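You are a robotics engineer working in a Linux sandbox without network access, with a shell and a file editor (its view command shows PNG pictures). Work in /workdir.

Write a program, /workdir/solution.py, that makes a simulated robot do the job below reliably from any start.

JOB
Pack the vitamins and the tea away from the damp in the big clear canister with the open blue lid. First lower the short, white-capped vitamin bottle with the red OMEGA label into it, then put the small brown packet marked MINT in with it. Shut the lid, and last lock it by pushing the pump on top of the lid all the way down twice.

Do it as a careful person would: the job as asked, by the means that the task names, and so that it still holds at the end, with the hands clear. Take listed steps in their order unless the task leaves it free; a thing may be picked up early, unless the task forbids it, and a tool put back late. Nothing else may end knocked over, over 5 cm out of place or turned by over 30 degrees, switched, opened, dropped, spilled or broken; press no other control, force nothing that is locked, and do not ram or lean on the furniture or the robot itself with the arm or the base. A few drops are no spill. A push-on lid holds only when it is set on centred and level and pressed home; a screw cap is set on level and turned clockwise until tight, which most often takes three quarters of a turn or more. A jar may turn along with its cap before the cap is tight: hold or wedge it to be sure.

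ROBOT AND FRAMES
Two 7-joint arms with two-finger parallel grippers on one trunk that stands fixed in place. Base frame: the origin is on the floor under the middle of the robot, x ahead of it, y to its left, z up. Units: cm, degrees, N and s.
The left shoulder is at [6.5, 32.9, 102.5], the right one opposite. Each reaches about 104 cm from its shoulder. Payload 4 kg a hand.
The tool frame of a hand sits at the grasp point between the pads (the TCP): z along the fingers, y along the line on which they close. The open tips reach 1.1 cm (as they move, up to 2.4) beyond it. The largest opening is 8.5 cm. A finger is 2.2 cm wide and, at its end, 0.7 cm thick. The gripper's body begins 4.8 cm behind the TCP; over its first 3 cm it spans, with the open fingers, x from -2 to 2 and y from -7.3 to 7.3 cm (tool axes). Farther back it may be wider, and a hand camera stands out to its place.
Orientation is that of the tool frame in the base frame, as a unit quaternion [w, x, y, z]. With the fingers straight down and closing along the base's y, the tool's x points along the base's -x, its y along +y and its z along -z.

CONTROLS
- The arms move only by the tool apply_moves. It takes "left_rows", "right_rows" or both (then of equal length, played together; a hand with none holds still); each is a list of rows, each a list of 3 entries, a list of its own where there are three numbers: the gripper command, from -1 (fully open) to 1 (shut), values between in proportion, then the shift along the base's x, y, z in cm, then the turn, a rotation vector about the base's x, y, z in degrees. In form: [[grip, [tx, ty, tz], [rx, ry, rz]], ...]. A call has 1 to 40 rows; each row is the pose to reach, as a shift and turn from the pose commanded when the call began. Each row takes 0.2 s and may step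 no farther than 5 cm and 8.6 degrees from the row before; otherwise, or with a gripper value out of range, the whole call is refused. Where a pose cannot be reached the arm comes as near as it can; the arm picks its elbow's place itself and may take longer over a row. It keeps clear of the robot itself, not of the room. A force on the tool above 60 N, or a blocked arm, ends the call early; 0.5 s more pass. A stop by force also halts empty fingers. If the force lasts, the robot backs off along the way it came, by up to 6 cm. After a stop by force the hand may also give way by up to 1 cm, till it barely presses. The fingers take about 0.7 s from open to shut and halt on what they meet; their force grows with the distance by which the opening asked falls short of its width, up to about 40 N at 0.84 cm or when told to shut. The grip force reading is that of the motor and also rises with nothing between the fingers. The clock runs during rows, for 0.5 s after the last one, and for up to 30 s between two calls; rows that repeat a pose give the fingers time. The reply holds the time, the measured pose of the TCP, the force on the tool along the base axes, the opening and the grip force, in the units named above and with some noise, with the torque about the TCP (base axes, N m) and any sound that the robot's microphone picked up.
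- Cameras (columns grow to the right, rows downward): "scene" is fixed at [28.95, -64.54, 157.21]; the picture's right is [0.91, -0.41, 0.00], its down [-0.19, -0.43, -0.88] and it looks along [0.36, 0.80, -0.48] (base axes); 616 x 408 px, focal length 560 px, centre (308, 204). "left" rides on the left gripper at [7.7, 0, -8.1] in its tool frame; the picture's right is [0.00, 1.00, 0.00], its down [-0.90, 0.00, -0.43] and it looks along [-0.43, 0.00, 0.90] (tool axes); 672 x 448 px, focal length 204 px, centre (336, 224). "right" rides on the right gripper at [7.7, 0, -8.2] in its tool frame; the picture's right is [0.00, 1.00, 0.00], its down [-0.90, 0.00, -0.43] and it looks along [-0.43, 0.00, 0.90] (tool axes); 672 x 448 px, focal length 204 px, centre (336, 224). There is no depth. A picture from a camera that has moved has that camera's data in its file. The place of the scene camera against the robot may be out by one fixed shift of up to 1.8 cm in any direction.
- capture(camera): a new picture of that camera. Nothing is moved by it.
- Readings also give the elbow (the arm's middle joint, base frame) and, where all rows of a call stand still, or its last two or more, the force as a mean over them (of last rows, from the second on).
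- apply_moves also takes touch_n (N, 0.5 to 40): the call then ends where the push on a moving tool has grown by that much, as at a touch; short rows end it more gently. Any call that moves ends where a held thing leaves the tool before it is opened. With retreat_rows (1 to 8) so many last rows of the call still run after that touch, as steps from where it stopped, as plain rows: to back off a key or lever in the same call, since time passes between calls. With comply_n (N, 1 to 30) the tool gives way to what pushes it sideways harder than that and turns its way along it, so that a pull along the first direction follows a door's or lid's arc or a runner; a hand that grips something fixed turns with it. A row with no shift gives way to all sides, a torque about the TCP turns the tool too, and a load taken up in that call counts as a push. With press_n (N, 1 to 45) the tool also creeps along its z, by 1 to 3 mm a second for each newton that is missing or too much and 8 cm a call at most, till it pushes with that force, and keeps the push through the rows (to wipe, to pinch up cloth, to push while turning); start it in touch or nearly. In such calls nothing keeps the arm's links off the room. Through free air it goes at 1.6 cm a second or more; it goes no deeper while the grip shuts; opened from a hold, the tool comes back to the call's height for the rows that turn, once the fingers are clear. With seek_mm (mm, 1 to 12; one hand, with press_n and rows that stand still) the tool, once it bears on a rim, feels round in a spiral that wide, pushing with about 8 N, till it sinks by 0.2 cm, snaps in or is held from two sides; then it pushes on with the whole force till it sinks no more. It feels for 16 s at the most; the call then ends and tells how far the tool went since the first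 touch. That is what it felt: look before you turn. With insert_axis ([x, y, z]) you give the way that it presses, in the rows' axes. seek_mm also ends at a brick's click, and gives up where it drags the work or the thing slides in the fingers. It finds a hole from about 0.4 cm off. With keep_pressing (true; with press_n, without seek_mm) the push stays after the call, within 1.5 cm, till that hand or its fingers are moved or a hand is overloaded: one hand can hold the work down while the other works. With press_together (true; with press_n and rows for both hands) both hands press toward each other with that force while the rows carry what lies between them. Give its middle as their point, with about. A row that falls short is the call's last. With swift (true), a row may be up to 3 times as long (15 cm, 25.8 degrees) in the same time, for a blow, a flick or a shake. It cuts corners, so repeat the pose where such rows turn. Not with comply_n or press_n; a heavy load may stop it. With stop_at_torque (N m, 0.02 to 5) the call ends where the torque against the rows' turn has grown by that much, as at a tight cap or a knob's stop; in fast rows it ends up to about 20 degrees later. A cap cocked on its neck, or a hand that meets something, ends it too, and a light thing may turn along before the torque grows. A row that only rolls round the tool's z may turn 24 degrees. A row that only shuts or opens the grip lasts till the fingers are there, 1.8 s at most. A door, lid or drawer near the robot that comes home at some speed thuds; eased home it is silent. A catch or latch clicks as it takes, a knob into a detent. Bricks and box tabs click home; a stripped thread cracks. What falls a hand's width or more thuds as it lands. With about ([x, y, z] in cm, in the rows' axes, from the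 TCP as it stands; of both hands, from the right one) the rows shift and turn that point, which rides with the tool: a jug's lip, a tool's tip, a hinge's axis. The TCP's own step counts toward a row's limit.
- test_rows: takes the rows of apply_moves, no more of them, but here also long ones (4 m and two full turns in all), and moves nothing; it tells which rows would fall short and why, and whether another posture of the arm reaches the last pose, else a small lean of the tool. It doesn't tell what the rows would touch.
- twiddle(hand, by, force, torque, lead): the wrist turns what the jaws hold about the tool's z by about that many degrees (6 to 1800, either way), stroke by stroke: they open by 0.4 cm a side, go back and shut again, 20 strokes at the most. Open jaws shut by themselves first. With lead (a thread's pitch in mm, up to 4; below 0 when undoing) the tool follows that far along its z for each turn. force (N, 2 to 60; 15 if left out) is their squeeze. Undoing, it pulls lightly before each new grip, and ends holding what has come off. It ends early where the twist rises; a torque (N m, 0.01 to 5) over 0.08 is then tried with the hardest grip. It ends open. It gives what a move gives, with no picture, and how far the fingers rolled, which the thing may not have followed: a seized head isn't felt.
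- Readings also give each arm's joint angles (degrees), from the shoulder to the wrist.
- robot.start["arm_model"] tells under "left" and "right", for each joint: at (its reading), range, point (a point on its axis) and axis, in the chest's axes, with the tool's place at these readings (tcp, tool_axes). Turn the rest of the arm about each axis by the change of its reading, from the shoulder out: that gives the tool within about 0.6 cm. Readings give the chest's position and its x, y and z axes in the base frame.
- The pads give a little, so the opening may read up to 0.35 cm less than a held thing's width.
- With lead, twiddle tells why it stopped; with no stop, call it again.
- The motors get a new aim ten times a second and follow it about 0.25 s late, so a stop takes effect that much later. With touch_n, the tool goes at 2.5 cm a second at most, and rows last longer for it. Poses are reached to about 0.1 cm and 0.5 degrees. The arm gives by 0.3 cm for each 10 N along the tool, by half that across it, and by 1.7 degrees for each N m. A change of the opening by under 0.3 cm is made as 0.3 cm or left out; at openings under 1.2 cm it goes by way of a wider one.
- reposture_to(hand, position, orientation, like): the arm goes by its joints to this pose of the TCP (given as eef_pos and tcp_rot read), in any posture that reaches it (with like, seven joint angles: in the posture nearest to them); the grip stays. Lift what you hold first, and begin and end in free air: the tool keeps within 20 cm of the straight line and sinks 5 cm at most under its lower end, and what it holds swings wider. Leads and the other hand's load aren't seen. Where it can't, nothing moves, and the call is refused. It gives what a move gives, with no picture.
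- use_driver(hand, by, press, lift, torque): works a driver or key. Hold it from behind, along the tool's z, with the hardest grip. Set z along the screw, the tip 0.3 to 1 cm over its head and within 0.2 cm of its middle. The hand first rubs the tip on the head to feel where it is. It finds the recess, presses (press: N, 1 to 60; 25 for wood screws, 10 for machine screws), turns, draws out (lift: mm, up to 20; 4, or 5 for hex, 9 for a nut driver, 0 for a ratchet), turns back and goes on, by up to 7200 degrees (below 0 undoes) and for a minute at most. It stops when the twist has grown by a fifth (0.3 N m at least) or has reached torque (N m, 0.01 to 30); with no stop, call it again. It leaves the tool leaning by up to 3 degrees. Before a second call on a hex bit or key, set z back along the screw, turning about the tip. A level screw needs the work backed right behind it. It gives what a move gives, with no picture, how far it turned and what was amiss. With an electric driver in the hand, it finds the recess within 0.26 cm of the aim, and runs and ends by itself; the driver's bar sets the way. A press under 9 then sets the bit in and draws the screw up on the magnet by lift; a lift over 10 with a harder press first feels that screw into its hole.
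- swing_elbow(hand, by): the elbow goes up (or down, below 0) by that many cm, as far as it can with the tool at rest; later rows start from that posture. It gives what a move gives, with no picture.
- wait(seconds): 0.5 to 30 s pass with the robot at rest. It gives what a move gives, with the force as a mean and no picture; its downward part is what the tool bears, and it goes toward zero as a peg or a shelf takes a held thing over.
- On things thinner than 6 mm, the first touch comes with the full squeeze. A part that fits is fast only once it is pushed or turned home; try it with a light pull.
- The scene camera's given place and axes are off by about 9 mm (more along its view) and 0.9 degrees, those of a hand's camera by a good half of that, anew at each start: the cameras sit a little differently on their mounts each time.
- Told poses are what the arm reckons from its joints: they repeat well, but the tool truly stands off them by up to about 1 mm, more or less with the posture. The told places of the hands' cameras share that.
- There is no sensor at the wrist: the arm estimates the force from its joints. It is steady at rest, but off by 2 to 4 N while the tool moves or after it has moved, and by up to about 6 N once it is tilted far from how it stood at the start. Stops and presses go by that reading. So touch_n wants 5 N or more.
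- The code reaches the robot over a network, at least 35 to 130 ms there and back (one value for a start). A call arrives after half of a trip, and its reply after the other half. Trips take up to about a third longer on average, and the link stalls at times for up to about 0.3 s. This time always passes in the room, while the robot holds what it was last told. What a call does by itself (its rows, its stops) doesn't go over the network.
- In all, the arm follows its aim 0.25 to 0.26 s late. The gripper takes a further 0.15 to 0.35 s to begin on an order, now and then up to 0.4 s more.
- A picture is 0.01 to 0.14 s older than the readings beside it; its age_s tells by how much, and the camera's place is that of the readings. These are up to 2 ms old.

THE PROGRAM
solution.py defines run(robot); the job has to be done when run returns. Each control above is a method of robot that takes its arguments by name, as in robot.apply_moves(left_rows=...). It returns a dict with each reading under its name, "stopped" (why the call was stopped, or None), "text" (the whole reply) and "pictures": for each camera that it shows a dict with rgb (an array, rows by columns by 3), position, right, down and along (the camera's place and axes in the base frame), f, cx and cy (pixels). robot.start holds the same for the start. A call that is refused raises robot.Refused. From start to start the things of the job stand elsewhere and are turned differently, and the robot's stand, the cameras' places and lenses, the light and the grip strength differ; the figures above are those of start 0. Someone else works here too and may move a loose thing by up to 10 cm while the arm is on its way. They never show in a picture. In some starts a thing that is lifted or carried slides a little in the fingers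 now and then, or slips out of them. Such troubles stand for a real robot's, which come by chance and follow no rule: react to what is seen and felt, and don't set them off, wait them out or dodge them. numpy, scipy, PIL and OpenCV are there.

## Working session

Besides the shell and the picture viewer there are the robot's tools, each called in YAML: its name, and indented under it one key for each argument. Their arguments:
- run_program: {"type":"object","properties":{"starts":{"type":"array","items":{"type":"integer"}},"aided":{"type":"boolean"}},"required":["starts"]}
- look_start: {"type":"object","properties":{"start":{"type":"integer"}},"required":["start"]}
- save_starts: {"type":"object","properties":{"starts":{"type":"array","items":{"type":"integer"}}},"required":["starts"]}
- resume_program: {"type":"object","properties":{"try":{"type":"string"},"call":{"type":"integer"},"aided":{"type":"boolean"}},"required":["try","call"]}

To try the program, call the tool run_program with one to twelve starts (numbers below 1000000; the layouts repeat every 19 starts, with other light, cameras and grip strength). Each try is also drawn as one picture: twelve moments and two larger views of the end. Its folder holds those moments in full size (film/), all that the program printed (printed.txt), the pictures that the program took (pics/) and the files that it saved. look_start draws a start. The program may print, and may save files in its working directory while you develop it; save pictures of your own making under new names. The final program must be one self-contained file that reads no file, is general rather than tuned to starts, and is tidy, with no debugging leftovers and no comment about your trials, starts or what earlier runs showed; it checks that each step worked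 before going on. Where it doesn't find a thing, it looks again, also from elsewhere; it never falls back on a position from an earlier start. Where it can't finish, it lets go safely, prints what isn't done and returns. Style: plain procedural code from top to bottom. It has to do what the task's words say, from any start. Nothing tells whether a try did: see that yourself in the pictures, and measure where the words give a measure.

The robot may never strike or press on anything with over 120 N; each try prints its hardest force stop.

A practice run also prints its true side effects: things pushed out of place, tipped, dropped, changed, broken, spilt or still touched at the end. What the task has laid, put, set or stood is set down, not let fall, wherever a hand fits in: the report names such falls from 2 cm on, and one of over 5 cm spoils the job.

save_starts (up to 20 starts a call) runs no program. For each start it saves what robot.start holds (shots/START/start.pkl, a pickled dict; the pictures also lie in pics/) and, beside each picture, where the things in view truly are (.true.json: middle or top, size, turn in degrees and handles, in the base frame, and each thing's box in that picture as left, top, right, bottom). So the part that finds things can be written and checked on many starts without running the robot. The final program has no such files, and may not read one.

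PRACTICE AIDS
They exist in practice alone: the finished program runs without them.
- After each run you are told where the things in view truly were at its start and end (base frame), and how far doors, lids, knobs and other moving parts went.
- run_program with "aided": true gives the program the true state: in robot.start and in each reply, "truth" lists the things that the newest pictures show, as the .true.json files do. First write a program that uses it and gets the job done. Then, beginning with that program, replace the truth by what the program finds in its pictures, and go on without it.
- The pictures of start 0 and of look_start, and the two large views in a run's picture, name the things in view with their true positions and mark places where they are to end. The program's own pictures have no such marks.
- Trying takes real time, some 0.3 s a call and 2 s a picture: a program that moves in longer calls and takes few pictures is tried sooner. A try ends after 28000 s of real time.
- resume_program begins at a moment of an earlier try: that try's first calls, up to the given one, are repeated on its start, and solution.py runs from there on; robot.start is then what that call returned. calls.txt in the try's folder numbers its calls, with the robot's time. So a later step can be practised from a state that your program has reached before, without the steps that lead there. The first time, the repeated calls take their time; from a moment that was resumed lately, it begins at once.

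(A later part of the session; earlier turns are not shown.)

```bash
cd /workdir; cat src/b_see.py; cat src/c_plan.py
```

```text
# ---------------------------------------------------------------- pictures

def take_picture(job):
    """A new view from the hand camera, with its colours balanced and sorted into blue and red-brown."""
    shot = job['robot'].capture(camera='right')['pictures']['right']
    rgb = cv2.GaussianBlur(np.asarray(shot['rgb'], np.float32), (0, 0), 0.7)
    if job['white'] is None:
        level = rgb.min(axis=2)
        low, high = np.percentile(level, (55, 85))
        job['white'] = np.median(rgb[(level >= low) & (level <= high)], axis=0)
    colour = rgb / job['white']
    r, g, b = np.moveaxis(np.log(colour + 0.06), -1, 0)
    redness = r - g - 2 * np.maximum(b - g, 0) - 0.6 * np.maximum(g - b - 0.8 * (r - g), 0)
    view = {'colour': colour, 'rgb': np.asarray(shot['rgb'], np.uint8),
            'red': np.clip((redness - 0.12) / 0.2, 0, 1),
            'blue': np.clip((np.minimum(b - r, 2.5 * (g - r)) - 0.15) / 0.25, 0, 1),
            'pale': np.minimum(np.minimum(r, g), b),
            'told': (np.array(shot['position'], float),
                     np.column_stack([shot['right'], shot['down'], shot['along']])),
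            'focal': shot['f'], 'centre': np.array([shot['cx'], shot['cy']]) - 0.5}
    view['pose'] = true_camera(view['told'], job['mount'])
    hand = hand_points(opening_now(job))
    hand = hand[(hand[:, 2] > -8.4) & (hand[:, 0] < 3)]
    blocking = [hand[hand[:, 1] > 1.2], hand[hand[:, 1] < -1.2], hand[hand[:, 2] < -4.7]]
    blocking += [load_points(job['grip'])] if job['grip'] else []
    view['free'] = np.ones(rgb.shape[:2], np.uint8)
    for points in blocking:
        hull = cv2.convexHull(project(view, placed(tool_pose(job), points)).astype(np.int32))
        cv2.fillConvexPoly(view['free'], hull, 0)
    view['free'] = cv2.erode(view['free'], np.ones((9, 9) if job['mount'].any() else (31, 31), np.uint8))
    return view


def true_camera(told, mount):
    """The camera's pose once its small shift and turn on the mount are allowed for."""
    return placed(told, mount[:3]), told[1] @ Rotation.from_rotvec(mount[3:], degrees=True).as_matrix()


def project(view, points):
    seen = local(view['pose'], points)
    return view['centre'] + view['focal'] * seen[..., :2] / np.maximum(seen[..., 2:], 0.5)


def pixels_per_cm(view, point):
    return view['focal'] / max(local(view['pose'], point)[2], 3.0)


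def sample(image, pixels):
    """The image's values at these pixels; zero outside it."""
    flat = np.reshape(pixels, (len(pixels), -1, 2)).astype(np.float32)
    values = cv2.remap(image, flat, None, cv2.INTER_LINEAR)
    return values.reshape(np.shape(pixels)[:-1] + image.shape[2:])


def from_above(view, image, corner, height, size, scale):
    """The image as it falls on a level square, scale pixels to the cm; columns go along x."""
    plane = np.column_stack([(1 / scale, 0, 0), (0, 1 / scale, 0), np.r_[corner, height] - view['pose'][0]])
    lens = np.array([[view['focal'], 0, view['centre'][0]], [0, view['focal'], view['centre'][1]], [0, 0, 1]])
    return cv2.warpPerspective(image, lens @ view['pose'][1].T @ plane, (size, size),
                               flags=cv2.INTER_LINEAR | cv2.WARP_INVERSE_MAP)


def calibrate_camera(job, views):
    """Find how the camera sits on its mount from spots seen in several views. Tell if that worked."""
    sift = cv2.SIFT_create(contrastThreshold=0.02, enable_precise_upscale=True)
    spots = []
    for view in views:
        grey = cv2.cvtColor(view['rgb'], cv2.COLOR_RGB2GRAY) / (1.3 * job['white'].mean())
        keys, traits = sift.detectAndCompute(np.uint8(255 * np.minimum(grey, 1) ** 0.7), view['free'])
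        small = [k for k, key in enumerate(keys) if key.size < 8]
        if len(small) > 20:
            rays = (np.array([keys[k].pt for k in small]) - view['centre']) / view['focal']
            spots.append((view['told'], np.c_[rays, np.ones(len(small))],
                          np.sqrt(traits[small] / traits[small].sum(1, keepdims=True))))
    pairs = []
    for (told_a, rays_a, traits_a), (told_b, rays_b, traits_b) in itertools.combinations(spots, 2):
        apart = np.sqrt(np.maximum(2 - 2 * traits_a @ traits_b.T, 0))
        nearest, two = apart.argmin(1), np.partition(apart, 1, axis=1)
        sure = (two[:, 0] < 0.8 * two[:, 1]) & (apart.argmin(0)[nearest] == np.arange(len(apart)))
        if np.linalg.norm(told_a[0] - told_b[0]) > 3:
            pairs.append((told_a, rays_a[sure], told_b, rays_b[nearest[sure]]))

    def misses(mount):
        """By how many pixels each pair of rays misses meeting."""
        out = [0.3 * mount]
        for told_a, rays_a, told_b, rays_b in pairs:
            (eye_a, axes_a), (eye_b, axes_b) = true_camera(told_a, mount), true_camera(told_b, mount)
            line_a = np.cross(rays_b @ axes_b.T, eye_b - eye_a) @ axes_a
            line_b = np.cross(rays_a @ axes_a.T, eye_b - eye_a) @ axes_b
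            slope = np.linalg.norm(np.c_[line_a[:, :2], line_b[:, :2]], axis=1)
            out.append(views[0]['focal'] * dot(line_a, rays_a) / slope)
        return np.concatenate(out)

    mount = np.zeros(6)
    for scale in (3.0, 1.0, 0.3):
        mount = least_squares(misses, mount, loss='cauchy', f_scale=scale).x
    if (abs(misses(mount)) < 0.7).sum() < 150:
        return False
    job['mount'] = mount
    for view in views:
        view['pose'] = true_camera(view['told'], mount)
    return True


# ---------------------------------------------------------------- outlines

def shape_of(name, pose, opening=None):
    """A thing as a list of convex solids, each given by its corners. The first bears its colour."""
    if name == 'packet':
        return [placed(pose, corners(-PACKET_SIZE / 2, PACKET_SIZE / 2))]
    if name == 'bottle':
        return [placed(pose, np.vstack([ring(radius, z - BOTTLE_HEIGHT / 2, 32) for radius, z in part]))
                for part in (BODY_PROFILE, CAP_PROFILE)]
    lid = lid_pose(pose, opening)
    return [placed(lid, np.vstack([ring(*level, 48) for level in LID_PROFILE]) - (LID_MIDDLE, 0, 0)),
            placed(lid, corners(*TAB_BOX)), placed(pose, corners(*HINGE_BOX))]


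def outline(view, solids):
    """Marks along the outline in a view: for each its solid, two corners, the share between, the normal."""
    firsts = np.cumsum([0] + [len(solid) for solid in solids])
    pixels = project(view, np.vstack(solids)).astype(np.float32)
    hulls = [first + cv2.convexHull(pixels[first:last], returnPoints=False)[:, 0]
             for first, last in zip(firsts, firsts[1:])]
    spacing = max(0.35 * pixels_per_cm(view, solids[0].mean(0)), 2.0)
    depth = local(view['pose'], np.vstack(solids))[:, 2]
    marks = []
    for part, a in enumerate(hulls):
        b = np.roll(a, -1)
        sides = pixels[b] - pixels[a]
        ends = np.r_[0, np.cumsum(np.linalg.norm(sides, axis=1))]
        at = np.arange(0.5, min(ends[-1] / spacing, 300)) * max(spacing, ends[-1] / 300)
        side = np.minimum(np.searchsorted(ends, at) - 1, len(a) - 1)
        share = (at - ends[side]) / np.maximum(ends[side + 1] - ends[side], 1e-6)
        spot = pixels[a[side]] + share[:, None] * sides[side]
        shown = (depth[a[side]] > 2) & (depth[b[side]] > 2)
        if shown.any():
            shown &= sample(view['free'], spot) > 0
        for other in hulls[:part] + hulls[part + 1:]:
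            shown &= np.array([cv2.pointPolygonTest(pixels[other], p, True) < -1 for p in spot.tolist()], bool)
        marks.append(np.column_stack([np.full(len(at), part), a[side], b[side], share, spot,
                                      unit(sides[side, ::-1] * (1, -1))])[shown])
    marks = np.vstack(marks)
    part, a, b = marks[:, :3].T.astype(int)
    return {'part': part, 'a': a, 'b': b, 'share': marks[:, 3:4], 'spot': marks[:, 4:6], 'normal': marks[:, 6:]}


def find_edges(view, marks, layer, reach):
    """How many pixels outward of each mark the nearest clear edge lies, and whether there is one."""
    steps = np.arange(-np.ceil(reach) - 1.5, np.ceil(reach) + 1.6, 0.5)
    lines = marks['spot'][:, None] + steps[:, None] * marks['normal'][:, None]
    values = sample(view[layer], lines)
    drop = values[:, :-4] - values[:, 4:]
    slope = np.linalg.norm(drop, axis=2) if layer == 'colour' else drop
    slope = slope * (sample(view['free'], lines[:, :-4]) & sample(view['free'], lines[:, 4:]))
    least = 0.1 * (values.mean(axis=(1, 2)) + 0.2) if layer == 'colour' else np.full(len(lines), 0.25)
    left, middle, right, offsets = slope[:, :-2], slope[:, 1:-1], slope[:, 2:], steps[3:-3]
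    peaks = (middle >= left) & (middle > right) & (middle > least[:, None])
    best = (peaks * np.sqrt(abs(middle)) * np.exp(-(offsets / reach) ** 2)).argmax(1)
    left, middle, right, found = (a[np.arange(len(best)), best] for a in (left, middle, right, peaks))
    return offsets[best] + 0.25 * (left - right) / np.minimum(left + right - 2 * middle, -1e-6) * found, found


def fit_outline(views, solids_at, spread, stages):
    """Fit a shape's parameters, which start at zero, to the edges in the views.

    Each stage names the picture layer to search and how far, in cm. Gives the parameters and, for
    each view, the share of the outline that then lies on an edge (nan where too little is in sight).
    """
    change = np.zeros(len(spread))
    for layer, reach in stages:
        solids, matches = solids_at(change), []
        for view in views:
            marks, scale = outline(view, solids), pixels_per_cm(view, solids[0].mean(0))
            if len(marks['spot']) >= 8:
                offsets, found = find_edges(view, marks, layer, max(reach * scale, 2.0))
                marks['edge'] = marks['spot'] + offsets[:, None] * marks['normal']
                matches.append((view, {key: value[found] for key, value in marks.items()}, 0.3 + 0.2 * reach * scale))

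        def misses(change):
            points = np.vstack(solids_at(change))
            out = []
            for view, marks, noise in matches:
                a, b = project(view, points[marks['a']]), project(view, points[marks['b']])
                out.append(dot(a + marks['share'] * (b - a) - marks['edge'], marks['normal']) / noise)
            out = np.concatenate(out + [np.zeros(1)])
            return np.r_[np.sign(out) * np.sqrt(np.log1p(out ** 2)), change / spread]

        change = least_squares(misses, change, x_scale=spread, ftol=1e-4, max_nfev=12).x
    solids, support = solids_at(change), []
    for view in views:
        marks = outline(view, solids)
        if len(marks['spot']) < 15:
            support.append(np.nan)
            continue
        near = 0.8 + 0.06 * pixels_per_cm(view, solids[0].mean(0))
        offsets, found = find_edges(view, marks, 'colour', 2 * near)
        support.append(np.mean(found & (abs(offsets) < near)))
    return change, np.array(support)


def nudged(pose, change):
    """A pose shifted by change[:3] and turned about the vertical by change[3]."""
    return pose[0] + change[:3], turn('z', change[3]) @ pose[1]


# ---------------------------------------------------------------- room for the hand

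def fingertip(width):
    return np.interp(width, [0, 2.5, 5, 6.5, 8.5], [2.4, 2.35, 2.0, 1.7, 1.1])


def hand_points(width):
    """Points on the edges of the gripper, its camera and the wrist, in the tool frame."""
    half, tip = width / 2, fingertip(width)
    knuckle = (1.0, np.interp(width, [0, 2.5, 5, 8.5], [6.1, 6.5, 6.8, 6.9]), -6.3 - 0.32 * width)
    quarter = np.vstack([
        along_line([(0, half + 0.7, tip), (1.1, half + 0.7, tip), (1.1, half, tip), (0, half, tip)], 1),
        along_line([(1.1, half + 0.7, tip), (1.1, half + 1.35, tip - 1.9),
                    (1.35, half + 3.1, tip - 4.5), knuckle, (1.95, 3.75, -9.5)], 0.7),
        along_line([(1.1, half, tip), (1.1, half, tip - 3.75), (1.95, half + 1.3, tip - 4.2),
                    (1.95, 1.3, -7.7)], 1),
        along_line([(1.9, 0, -4.8), (1.9, 2, -4.8), (1.9, 4.2, -8)], 1.5)])
    return np.vstack([quarter * (x, y, 1) for x in (1, -1) for y in (1, -1)]
                     + [ring(3.75, z, 16) for z in (-8.5, -10.5, -13)]
                     + [ring(4.8, z, 10) for z in (-16, -20, -25, -31)]
                     + [box_edges((-5.5, -1.8, -11.4), (-3.6, 1.8, -8), 2.5),
                        box_edges((6.2, -1.3, -11), (9.8, 1.3, -7.7), 2.7),
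                        box_edges((3.5, -4.5, -17), (8, 4.5, -13.5), 4.6)])


def bottle_points():
    """The bottle's outline about its middle."""
    return np.vstack([ring(BOTTLE_RADIUS, z - BOTTLE_HEIGHT / 2, 16)
                      for z in np.linspace(0, BOTTLE_HEIGHT, 6)])


def packet_points():
    return box_edges(-PACKET_SIZE / 2, PACKET_SIZE / 2, 1.0)


def gap(*overshoots):
    """Distance to a solid, from how far a point lies outside each of its square-set bounds."""
    outside = np.sqrt(sum(np.maximum(o, 0) ** 2 for o in overshoots))
    return outside + np.minimum(np.max(overshoots, axis=0), 0)


def clearance(job, poses, points, ignore=None):
    """For each tool pose, the least distance from these tool points to what stands about."""
    world = np.array([placed(pose, points) for pose in poses], np.float32)
    x, y, z = np.moveaxis(local(job['canister'], world), -1, 0)
    gaps = [z + 0.7, gap(abs(np.hypot(x, y) - (INNER_RADIUS + OUTER_RADIUS) / 2) - 0.2, z - RIM),
            gap(abs(x - HINGE[0]) - 1.0, abs(y) - 2, abs(z - RIM) - 1.7)]
    if ignore != 'lid':
        x, y, z = np.moveaxis(local(lid_pose(job['canister'], job['opening']), world), -1, 0)
        out = np.hypot(x + LID_MIDDLE, y)
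        gaps += [gap(out - LID_RADIUS, abs(z) - 0.9), gap(out - 2, abs(z - 4) - 4),
                 gap(abs(x + TAB_END / 2) - TAB_END / 2, abs(y) - 2, abs(z) - 0.6)]
    if job['bottle'] is not None and ignore != 'bottle':
        x, y, z = np.moveaxis(local(job['bottle'], world), -1, 0)
        gaps.append(gap(np.hypot(x, y) - BOTTLE_RADIUS, abs(z) - BOTTLE_HEIGHT / 2))
    if job['packet'] is not None and ignore != 'packet':
        gaps.append(gap(*np.moveaxis(abs(local(job['packet'], world)) - PACKET_SIZE / 2, -1, 0)))
    for x, y, radius, top in job['others']:
        gaps.append(gap(np.hypot(world[..., 0] - x, world[..., 1] - y) - radius, world[..., 2] - top))
    return np.min(gaps, axis=(0, 2))


def reachable(poses):
    """Whether the arm, elbow up, takes each pose with its wrist clear of its stops and not straight."""
    frames = np.array([pose[1] for pose in poses])
    fingers = frames[:, :, 2]
    reach = np.array([pose[0] for pose in poses]) - HAND_LENGTH * fingers - SHOULDER
    stretch = np.linalg.norm(reach, axis=1)
    ahead = unit(reach)
    above = unit(UP - ahead * ahead[:, 2:])
    cos = np.clip((stretch ** 2 + FOREARM ** 2 - UPPER_ARM ** 2) / (2 * stretch * FOREARM), -1, 1)[:, None]
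    sin = np.sqrt(1 - cos ** 2)
    forearm, below = ahead * cos - above * sin, -ahead * sin - above * cos
    twist = np.degrees(np.arctan2(dot(fingers, np.cross(forearm, below)), dot(fingers, below)))
    bend = np.degrees(np.arccos(dot(forearm, fingers)))
    roll = np.degrees(np.arctan2(dot(forearm, frames[:, :, 1]), dot(forearm, frames[:, :, 0])))
    return ((stretch > 28) & (stretch < 72.3) & (bend > 14) & (bend < 108)
            & (abs(twist) < 135) & (abs(roll) < 148))


def plan_route(job, start, goal, points, ignore=None):
    """A short and roomy way to the goal, as a list of poses, or None."""
    least = min(0.25, clearance(job, [start, goal], points, ignore).min() - 0.05)

    def length(a, b):
        return np.linalg.norm(a[0] - b[0])

    def cost(*way):
        poses = through(way, 2.0, 10.0)
        if not all(fits or length(pose, start) < 3 for pose, fits in zip(poses, reachable(poses))):
            return np.inf
        rooms = clearance(job, poses, points, ignore)
        if rooms.min() < least:
            return np.inf
        return sum(map(length, way, way[1:])) + 12 * (np.maximum(2.0 - rooms, 0) ** 2).sum()

    best, best_cost = [goal], cost(start, goal)
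    if best_cost < length(start, goal) + 6:
        return best
    asides = [np.zeros(3)] + [rise * UP for rise in (3, 7, 12, 18)]
    asides += [rise * UP + out * heading(yaw) for yaw in range(90, 301, 30)
               for out, rise in ((4, 3), (4, 8), (8, 3), (8, 12), (14, 7))]
    exits = [(cost(start, pose), pose) for pose in (shifted(start, a) for a in asides)]
    entries = [(cost(pose, goal), pose) for pose in (shifted(goal, a) for a in asides)]
    pairs = sorted(((c + d, a, b) for c, a in exits for d, b in entries if c + d < np.inf),
                   key=lambda pair: pair[0] + length(*pair[1:]))
    hub = (job['canister'][0] + (-14, -6, 33), tool_frame(20, 30))
    for ends, a, b in pairs[:120] + pairs[120::25]:
        for middle in ([a, b], [a, hub, b]):
            if ends + sum(map(length, middle, middle[1:])) < best_cost - 2:
                total = ends + cost(*middle)
                if total < best_cost:
                    best, best_cost = middle + [goal], total
    return best if best_cost < np.inf else None


# ---------------------------------------------------------------- choosing grips

def make_grip(job, name, pose, width, spread):
    """A grip on a thing: where the tool stands and how the thing then lies in the tool frame."""
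    thing = job[name]
    return {'name': name, 'pose': pose, 'width': width, 'spread': spread,
            'held': (local(pose, thing[0]), pose[1].T @ thing[1])}


def rank_grips(job, grips):
    """Give each grip its best way in and the room on that way. Drop those that have none."""
    usable = []
    hands = {spread: hand_points(spread) for spread in {grip['spread'] for grip in grips}}
    for grip in itertools.compress(grips, reachable([grip['pose'] for grip in grips])):
        pose, hand = grip['pose'], hands[grip['spread']]
        room = clearance(job, [pose], hand, grip['name'])[0]
        if room < 0.25:
            continue
        ways_in = []
        for back in (-pose[1][:, 2], unit(pose[1] @ (1, 0, -1))):
            poses = [shifted(pose, back * d) for d in (1.5, 3, 4.5, 6.5)]
            if back[2] > 0.3 and reachable(poses).all():
                ways_in.append((min(room, clearance(job, poses, hand, grip['name']).min()), poses[-1]))
        if ways_in:
            grip['room'], grip['before'] = max(ways_in, key=lambda way: round(way[0], 1))
            if grip['room'] >= 0.25:
                usable.append(grip)
    return usable


def bottle_grips(job):
    """Grips on the top of the standing bottle, with the tool slanted from the robot's side."""
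    top = job['bottle'][0] + UP * (BOTTLE_HEIGHT / 2 - 1.1)
    grips = []
    for yaw, tilt in itertools.product(range(-40, 131, 10), range(25, 56, 5)):
        frame = tool_frame(yaw, tilt)
        grip = make_grip(job, 'bottle', (top - 0.4 * frame[:, 2], frame), 2 * CAP_RADIUS, 6.0)
        grips.append({**grip, 'kind': tilt, 'cost': abs(tilt - 35) / 40 + abs(yaw - 45) / 150})
    return grips


def packet_grips(job):
    """Grips across two opposite sides of the packet, on whichever face it rests."""
    middle, axes = job['packet']
    upward = int(np.argmax(abs(axes[2])))
    height = PACKET_SIZE[upward]
    grips = []
    for lengthwise, across in itertools.permutations([k for k in range(3) if k != upward]):
        width = PACKET_SIZE[across]
        for sign, tilt, offset, lean in itertools.product((1, -1), range(0, 51, 10), (-1, 0, 1), (0, 9, -9)):
            yaw = bearing(sign * axes[:, lengthwise])
            upright, frame = tool_frame(yaw, tilt), tool_frame(yaw, tilt, lean)
            lowest = 0.5 + 1.1 * np.sin(np.radians(tilt)) + (width / 2 + 1) * np.sin(np.radians(abs(lean)))
            tip = (middle + heading(yaw) * (offset * (PACKET_SIZE[lengthwise] / 2 - 1.5) + tilt / 90)
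                   + UP * (max(height - 1.7, lowest) - height / 2))
            if tip[2] > middle[2] + height / 2 - 0.7:
                continue
            grip = make_grip(job, 'packet', (tip - fingertip(width) * upright[:, 2], upright), width, width + 1.2)
            grips.append({**grip, 'pose': (tip - fingertip(width) * frame[:, 2], frame),
                          'kind': (across, tilt, offset, abs(lean)),
                          'cost': abs(lean) / 15 + abs(tilt - 20) / 100})
    return grips


def load_points(grip):
    return placed(grip['held'], bottle_points() if grip['name'] == 'bottle' else packet_points())


def way_down(job, grip, pose):
    """Poses from above the rim straight down to a pose, slanted at the top if reach demands it."""
    lowest = local(job['canister'], placed(pose, load_points(grip)))[:, 2].min()
    rises = [RIM + 2.0 - lowest, 7.0, 4.5, 3.0, 1.5, 0.0]
    outward = heading(bearing(pose[0] - SHOULDER) - 90)
    for slant in (0, 6, 12):
        poses = [(pose[0] + UP * rise, Rotation.from_rotvec(
            outward * np.radians(slant) * np.clip(rise / 5 - 0.8, 0, 1)).as_matrix() @ pose[1]) for rise in rises]
        if reachable(poses).all():
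            return poses
    return None


def best_way_down(job, grip, choices):
    """Of (pose, cost) choices for letting go, the one that best trades cost against room."""
    points = np.vstack([hand_points(grip['width'] + 0.5), load_points(grip)])
    poses, costs = zip(*choices)
    rooms = clearance(job, poses, points, grip['name'])
    merits = np.where(reachable(poses), 4 * np.minimum(rooms, 0.45) - costs, -np.inf)
    best = None
    for k in np.argsort(-merits)[:20]:
        if rooms[k] < 0.1 or merits[k] == -np.inf or (best and merits[k] <= best['merit']):
            continue
        way = way_down(job, grip, poses[k])
        room = clearance(job, way, points, grip['name']).min() if way else 0
        merit = 4 * min(room, 0.45) - costs[k]
        if room >= 0.1 and (best is None or merit > best['merit']):
            best = {'way': way, 'room': room, 'merit': merit}
    return best


def bottle_placing(job, grip):
    """Stand the bottle near the wall on the robot's left, which leaves the middle for the packet."""
    middle, axes = grip['held']
    axis = axes[:, 2] * -np.sign(axes[2, 2])
    tilt = np.degrees(np.arctan2(axis[0], -axis[2]))
    hinge = bearing(job['canister'][1][:, 0])
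    choices = []
    for yaw, skew, out in itertools.product(range(60, 131, 10), (-10, 0, 10), np.arange(4.1, 2.6, -0.2)):
        frame = tool_frame(hinge + yaw, tilt)
        spot = job['canister'][0] + out * heading(hinge + yaw + skew) + UP * (FLOOR + BOTTLE_HEIGHT / 2)
        choices.append(((spot - frame @ middle, frame), 1.5 * (4.1 - out) + abs(yaw + skew - 95) / 60))
    return best_way_down(job, grip, choices)


def packet_placing(job, grip):
    """Lower the packet beside the bottle, the hand upright and in the middle of the mouth."""
    centre = job['canister'][0]
    away = bearing(centre - job['bottle'][0])
    choices = []
    for yaw, tilt, ahead, rise in itertools.product(
            (-15, 0, 15, 165, 180, 195), (-6, 0, 6), (-0.4, 0, 0.4, 0.8, 1.2), (0.0, 0.6, 1.2, 2.4)):
        frame = tool_frame(away + yaw, tilt)
        height = FLOOR - (load_points(grip) @ frame[2]).min() + rise
        fall = height + frame[2] @ grip['held'][0] - FLOOR - PACKET_SIZE[2] / 2
        spot = centre + heading(away) * ahead + heading(away + yaw) * np.sin(np.radians(tilt)) * 5 + UP * height
        choices.append(((spot, frame), 0.35 * rise + (1.0 if fall > 1.7 else 0.0)))
    return best_way_down(job, grip, choices)


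def choose_grip(job, grips, placing):
    """The grip with the best mix of room at the pick-up and room in the canister, or None."""
    grips = rank_grips(job, grips)
    for grip in grips:
        grip['merit'] = 1.2 * np.sqrt(min(grip['room'], 2.0)) - grip['cost']
    best_of_kind = {}
    for grip in sorted(grips, key=lambda grip: -grip['merit']):
        best_of_kind.setdefault(grip['kind'], grip)
    best, best_merit = None, -np.inf
    for grip in list(best_of_kind.values())[:14]:
        down = placing(job, grip) if grip['merit'] + 1.8 > best_merit else None
        if down and grip['merit'] + down['merit'] > best_merit:
            best, best_merit = grip, grip['merit'] + down['merit']
    return best
```

```bash
cd /workdir; cat src/d_move.py src/f_steps.py; cat dev/aid.py dev/trace.py dev/off.py dev/vis.py dev/tst.py
```

```text
# ---------------------------------------------------------------- moving

def tool_pose(job):
    w, x, y, z = job['reading']['right_tcp_rot']
    return np.array(job['reading']['right_eef_pos'], float), Rotation.from_quat([x, y, z, w]).as_matrix()


def opening_now(job):
    return job['reading']['right_width']


def play(job, poses, **options):
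    """Run the tool through poses, one to a row. Tell how it ended: done, lost, touch or short."""
    grip = float(np.clip(1 - 2 * job['width'] / WIDE_OPEN, -1, 1))
    while poses:
        here, frame = tool_pose(job)
        turns = Rotation.from_matrix([pose[1] @ frame.T for pose in poses[:40]]).as_rotvec(degrees=True)
        count = max(1, int(np.cumprod(np.linalg.norm(turns, axis=1) < 165).sum()))
        rows = [[grip, (pose[0] - here).tolist(), by.tolist()] for pose, by in zip(poses[:count], turns)]
        job['reading'] = job['robot'].apply_moves(right_rows=rows, **options)
        stopped = job['reading']['stopped']
        if stopped:
            if 'left the tool' in stopped:
                job['grip'] = None
            return 'lost' if 'left the tool' in stopped else 'touch'
        if 'out of reach' in job['reading']['text']:
            return 'short'
        poses = poses[count:]
    return 'done'


def move(job, way, step=3.0, step_turn=7.0, settle=1, **options):
    return play(job, through([tool_pose(job)] + way, step, step_turn) + way[-1:] * settle, **options)


def set_fingers(job, width):
    job['width'] = width
    return play(job, [tool_pose(job)] * 3)


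def raise_elbow(job):
    """The elbow drifts sideways as the hand moves; bring it back up when it has gone far."""
    here, frame = tool_pose(job)
    ahead = unit(here - HAND_LENGTH * frame[:, 2] - SHOULDER)
    above = unit(UP - ahead * ahead[2])
    out = np.array(job['reading']['right_elbow']) - SHOULDER
    out -= ahead * (out @ ahead)
    if unit(out) @ above < np.cos(np.radians(25)):
        rise = np.linalg.norm(out) * above[2] - out[2]
        job['reading'] = job['robot'].swing_elbow(hand='right', by=float(rise))


def travel(job, goal):
    """Go to a pose by a planned way, slowly if the hand holds something. Tell how it ended."""
    grip = job['grip']
    if not grip:
        raise_elbow(job)
    points = hand_points(max(opening_now(job), job['width']))
    if grip:
        points = np.vstack([points, load_points(grip)])
    way = plan_route(job, tool_pose(job), goal, points, grip and grip['name'])
    if way is None:
        return 'short'
    return move(job, way, *((1.5, 6.0) if grip else (3.0, 7.0)), settle=2)


def park_arms(job):
    """Draw the left hand back out of the way and give the right arm an elbow-up posture."""
    robot = job['robot']
    here = np.array(job['reading']['left_eef_pos'], float)
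    way = along_line([here, (27, here[1], 116), (20, 52, 116)], 3.5)
    job['reading'] = robot.apply_moves(left_rows=[[-1, (p - here).tolist(), [0, 0, 0]] for p in way])
    rest = np.array([30.0, -30.0, 118.0])
    move(job, [(rest, tool_pose(job)[1])])
    job['reading'] = robot.reposture_to(hand='right', position=rest.tolist(), orientation=[0, 1, 0, 0],
                                        like=ELBOW_UP)


# ---------------------------------------------------------------- the job

def pick_up(job, name, grips_for, placing):
    """Take hold of a thing and lift it just off the counter. Tell whether it is in the hand."""
    grip = choose_grip(job, grips_for(job), placing)
    if grip is None:
        return False
    job['width'] = WIDE_OPEN
    if travel(job, grip['before']) != 'done':
        return False
    planned_for = job[name]
    if not recheck(job, name):
        return False
    spin = Rotation.from_matrix(job[name][1] @ planned_for[1].T).as_matrix()
    pose = (job[name][0] + spin @ (grip['pose'][0] - planned_for[0]), spin @ grip['pose'][1])
    before = (pose[0] + grip['before'][0] - grip['pose'][0], pose[1])
    job['width'] = grip['spread']
    move(job, [before], settle=4)
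    if move(job, [pose], step=0.5, touch_n=8) == 'done':
        set_fingers(job, grip['width'] - 1.4)
        if abs(opening_now(job) - grip['width'] + 0.2) < 0.7:
            job['grip'] = {**grip, 'width': opening_now(job) + 0.15}
            job[name] = None
            return move(job, [shifted(tool_pose(job), 1.5 * UP)], step=0.5) == 'done'
        set_fingers(job, grip['spread'])
    move(job, [before], step=1.0)
    return False


def lower_in(job, placing):
    """Carry the held thing over the canister, lower it and let go. Tell whether it was set down."""
    grip = job['grip']
    down = placing(job, grip)
    if down is None or travel(job, down['way'][0]) != 'done':
        return False
    recheck(job, 'canister')
    way = placing(job, grip)['way']
    move(job, way[:1], step=1.0)
    feel = 0.8 if grip['name'] == 'bottle' else 0.0
    ended = move(job, way[1:-1] + [shifted(way[-1], -feel * UP)], step=0.5, touch_n=7)
    high = tool_pose(job)[0][2] - way[-1][0][2]
    if ended == 'lost' or high > 2.0:
        move(job, way[:1], step=1.0)
        return False
    job['grip'] = None
    job[grip['name']] = (placed(tool_pose(job), grip['held'][0]), tool_pose(job)[1] @ grip['held'][1])
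    set_fingers(job, grip['width'] + 0.5)
    take_picture(job)
    move(job, way[-3::-1], step=1.0)
    take_picture(job)
    return True


def pack(job, name, grips_for, placing):
    for attempt in range(5):
        if job['grip'] or pick_up(job, name, grips_for, placing):
            if lower_in(job, placing):
                return
        if not job['grip']:
            search(job)
    raise RuntimeError('could not pack the ' + name)


def cage_pose(job, opening, back=0.0):
    """The tool from the right with a finger on each side of the lid's tab, camera toward the hinge."""
    lid = lid_pose(job['canister'], opening)
    fingers = job['canister'][1] @ heading(70)
    inward = unit(lid[1][:, 0] - fingers * (lid[1][:, 0] @ fingers))
    spot = placed(lid, np.array([0.7 - TAB_END, 0, -0.2])) - fingers * (1.6 + back)
    return spot, np.column_stack([inward, np.cross(fingers, inward), fingers])


def shut_lid(job):
    job['width'] = 3.0
    if travel(job, cage_pose(job, job['opening'], 8)) != 'done':
        raise RuntimeError('no way to the lid')
    take_picture(job)
    move(job, [cage_pose(job, job['opening'])], step=0.5, touch_n=8)
    angles = np.r_[np.arange(job['opening'], 15, -3), np.arange(15, -1.1, -0.7)]
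    for part in (angles[:20], angles[20:35], angles[35:]):
        play(job, [cage_pose(job, a) for a in part])
    job['opening'] = 0
    move(job, [cage_pose(job, -1, 8)], step=1.0)
    take_picture(job)


def pump(job):
    job['width'] = 0.0
    frame = tool_frame(35, 18)
    knob = job['canister'][0] + PUMP_TOP * UP - frame @ (-1.0, 0, fingertip(0))
    travel(job, (knob + 2 * UP, frame))
    for stroke in range(2):
        move(job, [(knob - (PUMP_STROKE + 1.5) * UP, frame)], step=0.4, touch_n=22)
        move(job, [(knob + 2 * UP, frame)], step=1.0, settle=3)
    move(job, [(knob + (-8, -4, 10), frame)])
    take_picture(job)


def run(robot):
    job = {'robot': robot, 'reading': robot.start, 'width': WIDE_OPEN, 'grip': None, 'views': [],
           'canister': None, 'opening': None, 'bottle': None, 'packet': None, 'others': []}
    try:
        park_arms(job)
        survey(job)
        pack(job, 'bottle', bottle_grips, bottle_placing)
        pack(job, 'packet', packet_grips, packet_placing)
        shut_lid(job)
        pump(job)
    except RuntimeError as trouble:
        print('Not done:', trouble)

# ---- truth shim
def take_picture(job):
    r = job['robot'].capture(camera='right'); pic = dict(r['pictures']['right'])
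    pic.update(truth=r.get('truth'), pose=tool_pose(job), width=opening_now(job), cam='right', tag=STACK[-1] if STACK else '', held=job['grip'] and (job['grip']['name'], job['grip']['held']))
    job['views'].append(pic); SHOTS.append(pic)
    return pic
def from_truth(job, pic, names=('canister','bottle','packet')):
    C = None
    for t in pic['truth']:
        n = t['name']
        if n == 'vacuum canister lid' and 'canister' in names:
            ax = np.array(t['axis']); R = turn('z', bearing(ax)-90)
            job['canister'] = (np.array(t['pivot'])-R@HINGE, R); job['opening'] = t['now']
        elif n == 'mint packet' and 'packet' in names:
            job['packet'] = (np.array(t['centre'])+(0,0,.05), turn('z', t['yaw'])); log('  packet', t)
        elif n == 'vitamin bottle' and t['size'][2] == 10.5 and 'bottle' in names:
            job['bottle'] = (np.array(t['centre'])+(0,0,.05), np.eye(3)); log('  bottle', t)
VIEWS = [((-18,-6,36),30,50), ((-16,8,36),0,50), ((-10,17,37),-25,40), ((-3,16,37),10,30), ((-6,8,35),60,25), ((-4,-3,33),90,28), ((-10,-8,33),10,25)]
def survey(job):
    move(job, [(np.array([35.,-8,120]), tool_frame(15,60))], settle=2)
    from_truth(job, take_picture(job))
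    C = job['canister'][0]
    job['others'] = [(C[0]+x,C[1]+y,r,91+h) for x,y,r,h in ((3.3,21.5,2.6,11),(-.5,26.5,1.9,13.5),(-3,33,1.7,14.5),(-4.3,38.5,1.7,13),(23.7,7,11.4,9.5))]
    search(job, VIEWS)
def search(job, views=VIEWS[1:5]):
    C = job['canister'][0]; job['width'] = WIDE_OPEN
    for eye, yaw, tilt in views:
        R = tool_frame(yaw, tilt)
        if travel(job, (C+eye-R@CAMERA_IN_TOOL, R)) == 'done': from_truth(job, take_picture(job))
def recheck(job, name):
    old = job[name]
    from_truth(job, take_picture(job), (name,))
    ok = np.linalg.norm(old[0]-job[name][0]) < 1
    if name == 'bottle' and ok: job[name] = (job[name][0], old[1])
    return ok

# ---- tracing
import pickle as _pk, time as _tm, traceback as _tb
np.set_printoptions(precision=2, suppress=True, linewidth=250)
SHOTS = []; STACK = []
def log(*a): print(*a, file=open('log.txt', 'a'))
def _ang(R): return 'y%.0f t%.0f' % (bearing(R[:,0]), np.degrees(np.arccos(np.clip(-R[2,2],-1,1))))
_play = play
def play(job, poses, **o):
    out = _play(job, poses, **o); r = job['reading']; p = tool_pose(job)
    extra = [l for l in r['text'].split('\n') if not l.startswith(('left', 'right_', 'right jo', 'chest', 't:', 'stopped'))]
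    tr = [(t['name'][-6:], t.get('now', t.get('centre')), t.get('tilt','')) for t in r.get('truth') or [] if t['name'] in ('mint packet','vacuum canister lid','vacuum canister pump') or t.get('size',[0])[-1]==10.5]
    log('%6.1f' % r['t'], '/'.join(STACK[-2:]), out, len(poses), p[0], _ang(p[1]), 'err %.2f' % np.linalg.norm(p[0]-poses[-1][0]), 'F', r['right_ft_force'], 'w', r['right_width'], r['right_finger_force'], 'q', np.round(r['right_joint angles']).astype(int), r['stopped'] or '', extra or '', tr or '')
    return out
def _wrap(name, show=None):
    if name not in globals(): return
    f = globals()[name]
    def g(*a, **k):
        STACK.append(name); t = _tm.process_time()
        try: out = f(*a, **k)
        finally: STACK.pop()
        if show: log('   ', name, '%.1fs' % (_tm.process_time()-t), show(out, *a))
        return out
    globals()[name] = g
for _n in ('survey','search','shut_lid','pump','set_fingers','park_arms','travel'): _wrap(_n)
for _n in ('pick_up','lower_in'): _wrap(_n, lambda o, *a: o)
_wrap('recheck', lambda o, job, name: (name, o, job[name] and job[name][0].round(2).tolist()))
_wrap('choose_grip', lambda g, *a: g and (g['name'], _ang(g['pose'][1]), g['kind'], 'room %.2f' % g['room']))
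_wrap('plan_route', lambda w, *a: w and len(w))
_re = raise_elbow
def raise_elbow(job):
    r = job['reading']; _re(job); q = job['reading']
    if q is not r: log('    swing', r['right_elbow'], q['right_elbow'], np.round(q['right_joint angles']).astype(int), '%.1fs' % (q['t']-r['t']), np.array(q['right_eef_pos'])-r['right_eef_pos'])
_run = run
def run(robot):
    try: _run(robot)
    except Exception: log(_tb.format_exc()); raise
    finally: _pk.dump(SHOTS, open('shots.pkl', 'wb'))
"""offline harness: replays saved pictures through the solution's vision"""
import sys,glob,pickle,time,os,types; sys.path.insert(0,'/workdir/dev')
for _f in sorted(glob.glob('/workdir/src/[a-f]_*.py')): exec(compile(open(_f).read(),_f,'exec'))
from vis import save,tile,ortho
from lay import layout
np.set_printoptions(precision=2,suppress=True,linewidth=220)
def new_job():
    return {'robot':None,'reading':None,'width':8.5,'grip':None,'canister':None,'opening':None,'bottle':None,'packet':None,'others':[],'white':None,'mount':np.zeros(6),'clutter':None}
def to_view(job,s):
    p,R=s['pose'] if 'pose' in s else s['poses']['right']; x,y,z,w=Rotation.from_matrix(R).as_quat()
    job['reading']={'right_eef_pos':p,'right_tcp_rot':[w,x,y,z],'right_width':s['width'] if 'width' in s else s['widths']['right']}
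    job['robot']=types.SimpleNamespace(capture=lambda camera:{'pictures':{'right':s}})
    job['grip']=s.get('held') and {'name':s['held'][0],'held':s['held'][1]}
    v=take_picture(job); job['grip']=None; v['tag']=s.get('tag'); v['truth']=s.get('truth'); return v
def load(run,n=8):
    sh=[s for s in pickle.load(open(f'/workdir/runs/{run}/shots.pkl','rb')) if s['cam']=='right']
    job=new_job(); f=f'/workdir/runs/{run}/mount.npy'
    if os.path.exists(f): job['mount']=np.load(f)
    else:
        assert calibrate_camera(job,[to_view(job,s) for s in sh[:n]]); np.save(f,job['mount'])
    return job,[to_view(job,s) for s in sh]
def true_poses(run):
    C,B,by,P,py=layout(int(run.split('start')[1])%19)
    return {'canister':(np.r_[C,91.],np.eye(3)),'bottle':(np.r_[B,96.25],np.eye(3)),'packet':(np.r_[P,92.25],turn('z',py))}
def draw(view,solids,pad=14,size=330):
    m=outline(view,solids); px=project(view,np.vstack(solids)); c=(px.min(0)+px.max(0))/2; h=min((px.max(0)-px.min(0)).max()/2+pad,300); k=size/2/h
    im=cv2.warpAffine(np.uint8(255*np.clip(view['colour']/1.3,0,1)**0.7),np.array([[k,0,size/2-k*c[0]],[0,k,size/2-k*c[1]]]),(size,size),flags=cv2.INTER_CUBIC)
    for p in (m['spot']-c)*k+size/2: cv2.circle(im,tuple(np.int32(np.round(p*8)).tolist()),8,(0,255,0),-1,cv2.LINE_AA,3)
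    return im
RUNS=['011_start1']+['012_start%d'%s for s in (40,41,42,43,50,54)]+['007_start%d'%s for s in (0,11,12,22,30,10)]
import numpy as np, cv2, pickle
def proj(pic, P):
    d = np.asarray(P, float) - pic['position']
    z = d @ pic['along']
    return np.stack([pic['cx'] + pic['f']*(d@pic['right'])/z, pic['cy'] + pic['f']*(d@pic['down'])/z], -1)
def ortho(pic, O, U, V, ur, vr, s=40, gamma=0.6, grid=1):
    u = np.arange(ur[0], ur[1], 1/s); v = np.arange(vr[0], vr[1], 1/s)
    uu, vv = np.meshgrid(u, v)
    px = proj(pic, np.array(O) + uu[..., None]*np.array(U) + vv[..., None]*np.array(V)).astype(np.float32) - 0.5
    im = cv2.remap(pic['rgb'], px[..., 0], px[..., 1], cv2.INTER_CUBIC)
    im = (255*(im/255.)**gamma).astype(np.uint8)
    if grid:
        ov = im.copy()
        for a in range(int(ur[0]), int(ur[1])+1, grid):
            x = int((a-ur[0])*s); cv2.line(ov, (x, 0), (x, im.shape[0]), (255, 0, 0) if a % 5 == 0 else (0, 200, 255), 1)
            cv2.putText(im, str(a), (x+2, 12), 0, 0.4, (255, 255, 0), 1); cv2.putText(ov, str(a), (x+2, 12), 0, 0.4, (255, 255, 0), 1)
        for a in range(int(vr[0]), int(vr[1])+1, grid):
            y = int((a-vr[0])*s); cv2.line(ov, (0, y), (im.shape[1], y), (255, 0, 0) if a % 5 == 0 else (0, 200, 255), 1)
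            cv2.putText(im, str(a), (2, y-2), 0, 0.4, (255, 255, 0), 1); cv2.putText(ov, str(a), (2, y-2), 0, 0.4, (255, 255, 0), 1)
        im = cv2.addWeighted(im, 0.65, ov, 0.35, 0)
    return im
def save(name, im): cv2.imwrite('/workdir/v/'+name+'.png', np.ascontiguousarray(im[..., ::-1]))
def tile(ims, n):
    h = max(i.shape[0] for i in ims); w = max(i.shape[1] for i in ims)
    out = np.zeros((h*((len(ims)+n-1)//n), w*n, 3), np.uint8)
    for k, i in enumerate(ims):
        if i.ndim == 2: i = np.dstack([i]*3)
        out[(k//n)*h:(k//n)*h+i.shape[0], (k % n)*w:(k % n)*w+i.shape[1]] = i
    return out
import sys,time,itertools; sys.path.insert(0,'/workdir/dev')
from cal import *
from lay import layout
def flat(s,img,O,h,n,sc):
    M=np.column_stack([[1/sc,0,0],[0,1/sc,0],np.r_[O,h]-s['position']])
    H=s['K']@s['R'].T@M
    return cv2.warpPerspective(img,H,(n,n),flags=cv2.INTER_LINEAR|cv2.WARP_INVERSE_MAP)
ims=[]
for st in (0,22,11,12):
    sh=calibrated(f'007_start{st}')[1:]; C=layout(st)[0]; O=C+(-12,-10); n=250; sc=5
    t=time.time()
    G=[cv2.GaussianBlur(np.log(s['g'].astype(np.float32)+25),(0,0),0.6) for s in sh]
    hs=np.arange(90.2,114,0.4); out=[]
    bl=lambda a: cv2.boxFilter(a,-1,(7,7))
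    for h in hs:
        A=[flat(s,g,O,h,n,sc) for s,g in zip(sh,G)]; V=[cv2.erode(flat(s,mask,O,h,n,sc),np.ones((7,7)))==255 for s in sh]
        m=[bl(a) for a in A]; w=[v/np.sqrt(bl(a*a)-u*u+0.02**2) for a,u,v in zip(A,m,V)]
        N=np.array([(bl(A[i]*A[j])-m[i]*m[j])*w[i]*w[j] for i,j in itertools.combinations(range(len(sh)),2)])
        out.append(np.partition(N,-10,axis=0)[-10:].mean(0))
    out=np.array(out)
    k,j,i=np.nonzero(out>0.6); sco=out[k,j,i]; P=np.c_[O[0]+i/sc,O[1]+j/sc,hs[k]]
    votes=np.zeros(len(P)); 
    for s in sh:
        uv=np.round(proj(s,P)-0.5).astype(int); ok=(uv>=0).all(1)&(uv<[672,448]).all(1)
        b=np.zeros((448,672),np.float32); np.maximum.at(b,(uv[ok,1],uv[ok,0]),sco[ok]); b=cv2.dilate(b,np.ones((2,2)))
        votes[ok]+=sco[ok]>=b[uv[ok,1],uv[ok,0]]-0.015
    print(time.time()-t,len(P))
    for th in (4,6):
        H=np.zeros((n,n)); ok=(votes>=th)&(sco>0.7); np.maximum.at(H,(j[ok],i[ok]),P[ok,2])
        col=cv2.applyColorMap((np.maximum(H-90,0)*10.5).astype(np.uint8),cv2.COLORMAP_TURBO)[...,::-1]
        ims+=[cv2.resize(np.rot90((col*(H>0)[...,None]).astype(np.uint8))[:,::-1].copy(),None,fx=2,fy=2,interpolation=0)]
save('a',tile(ims,4))
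```

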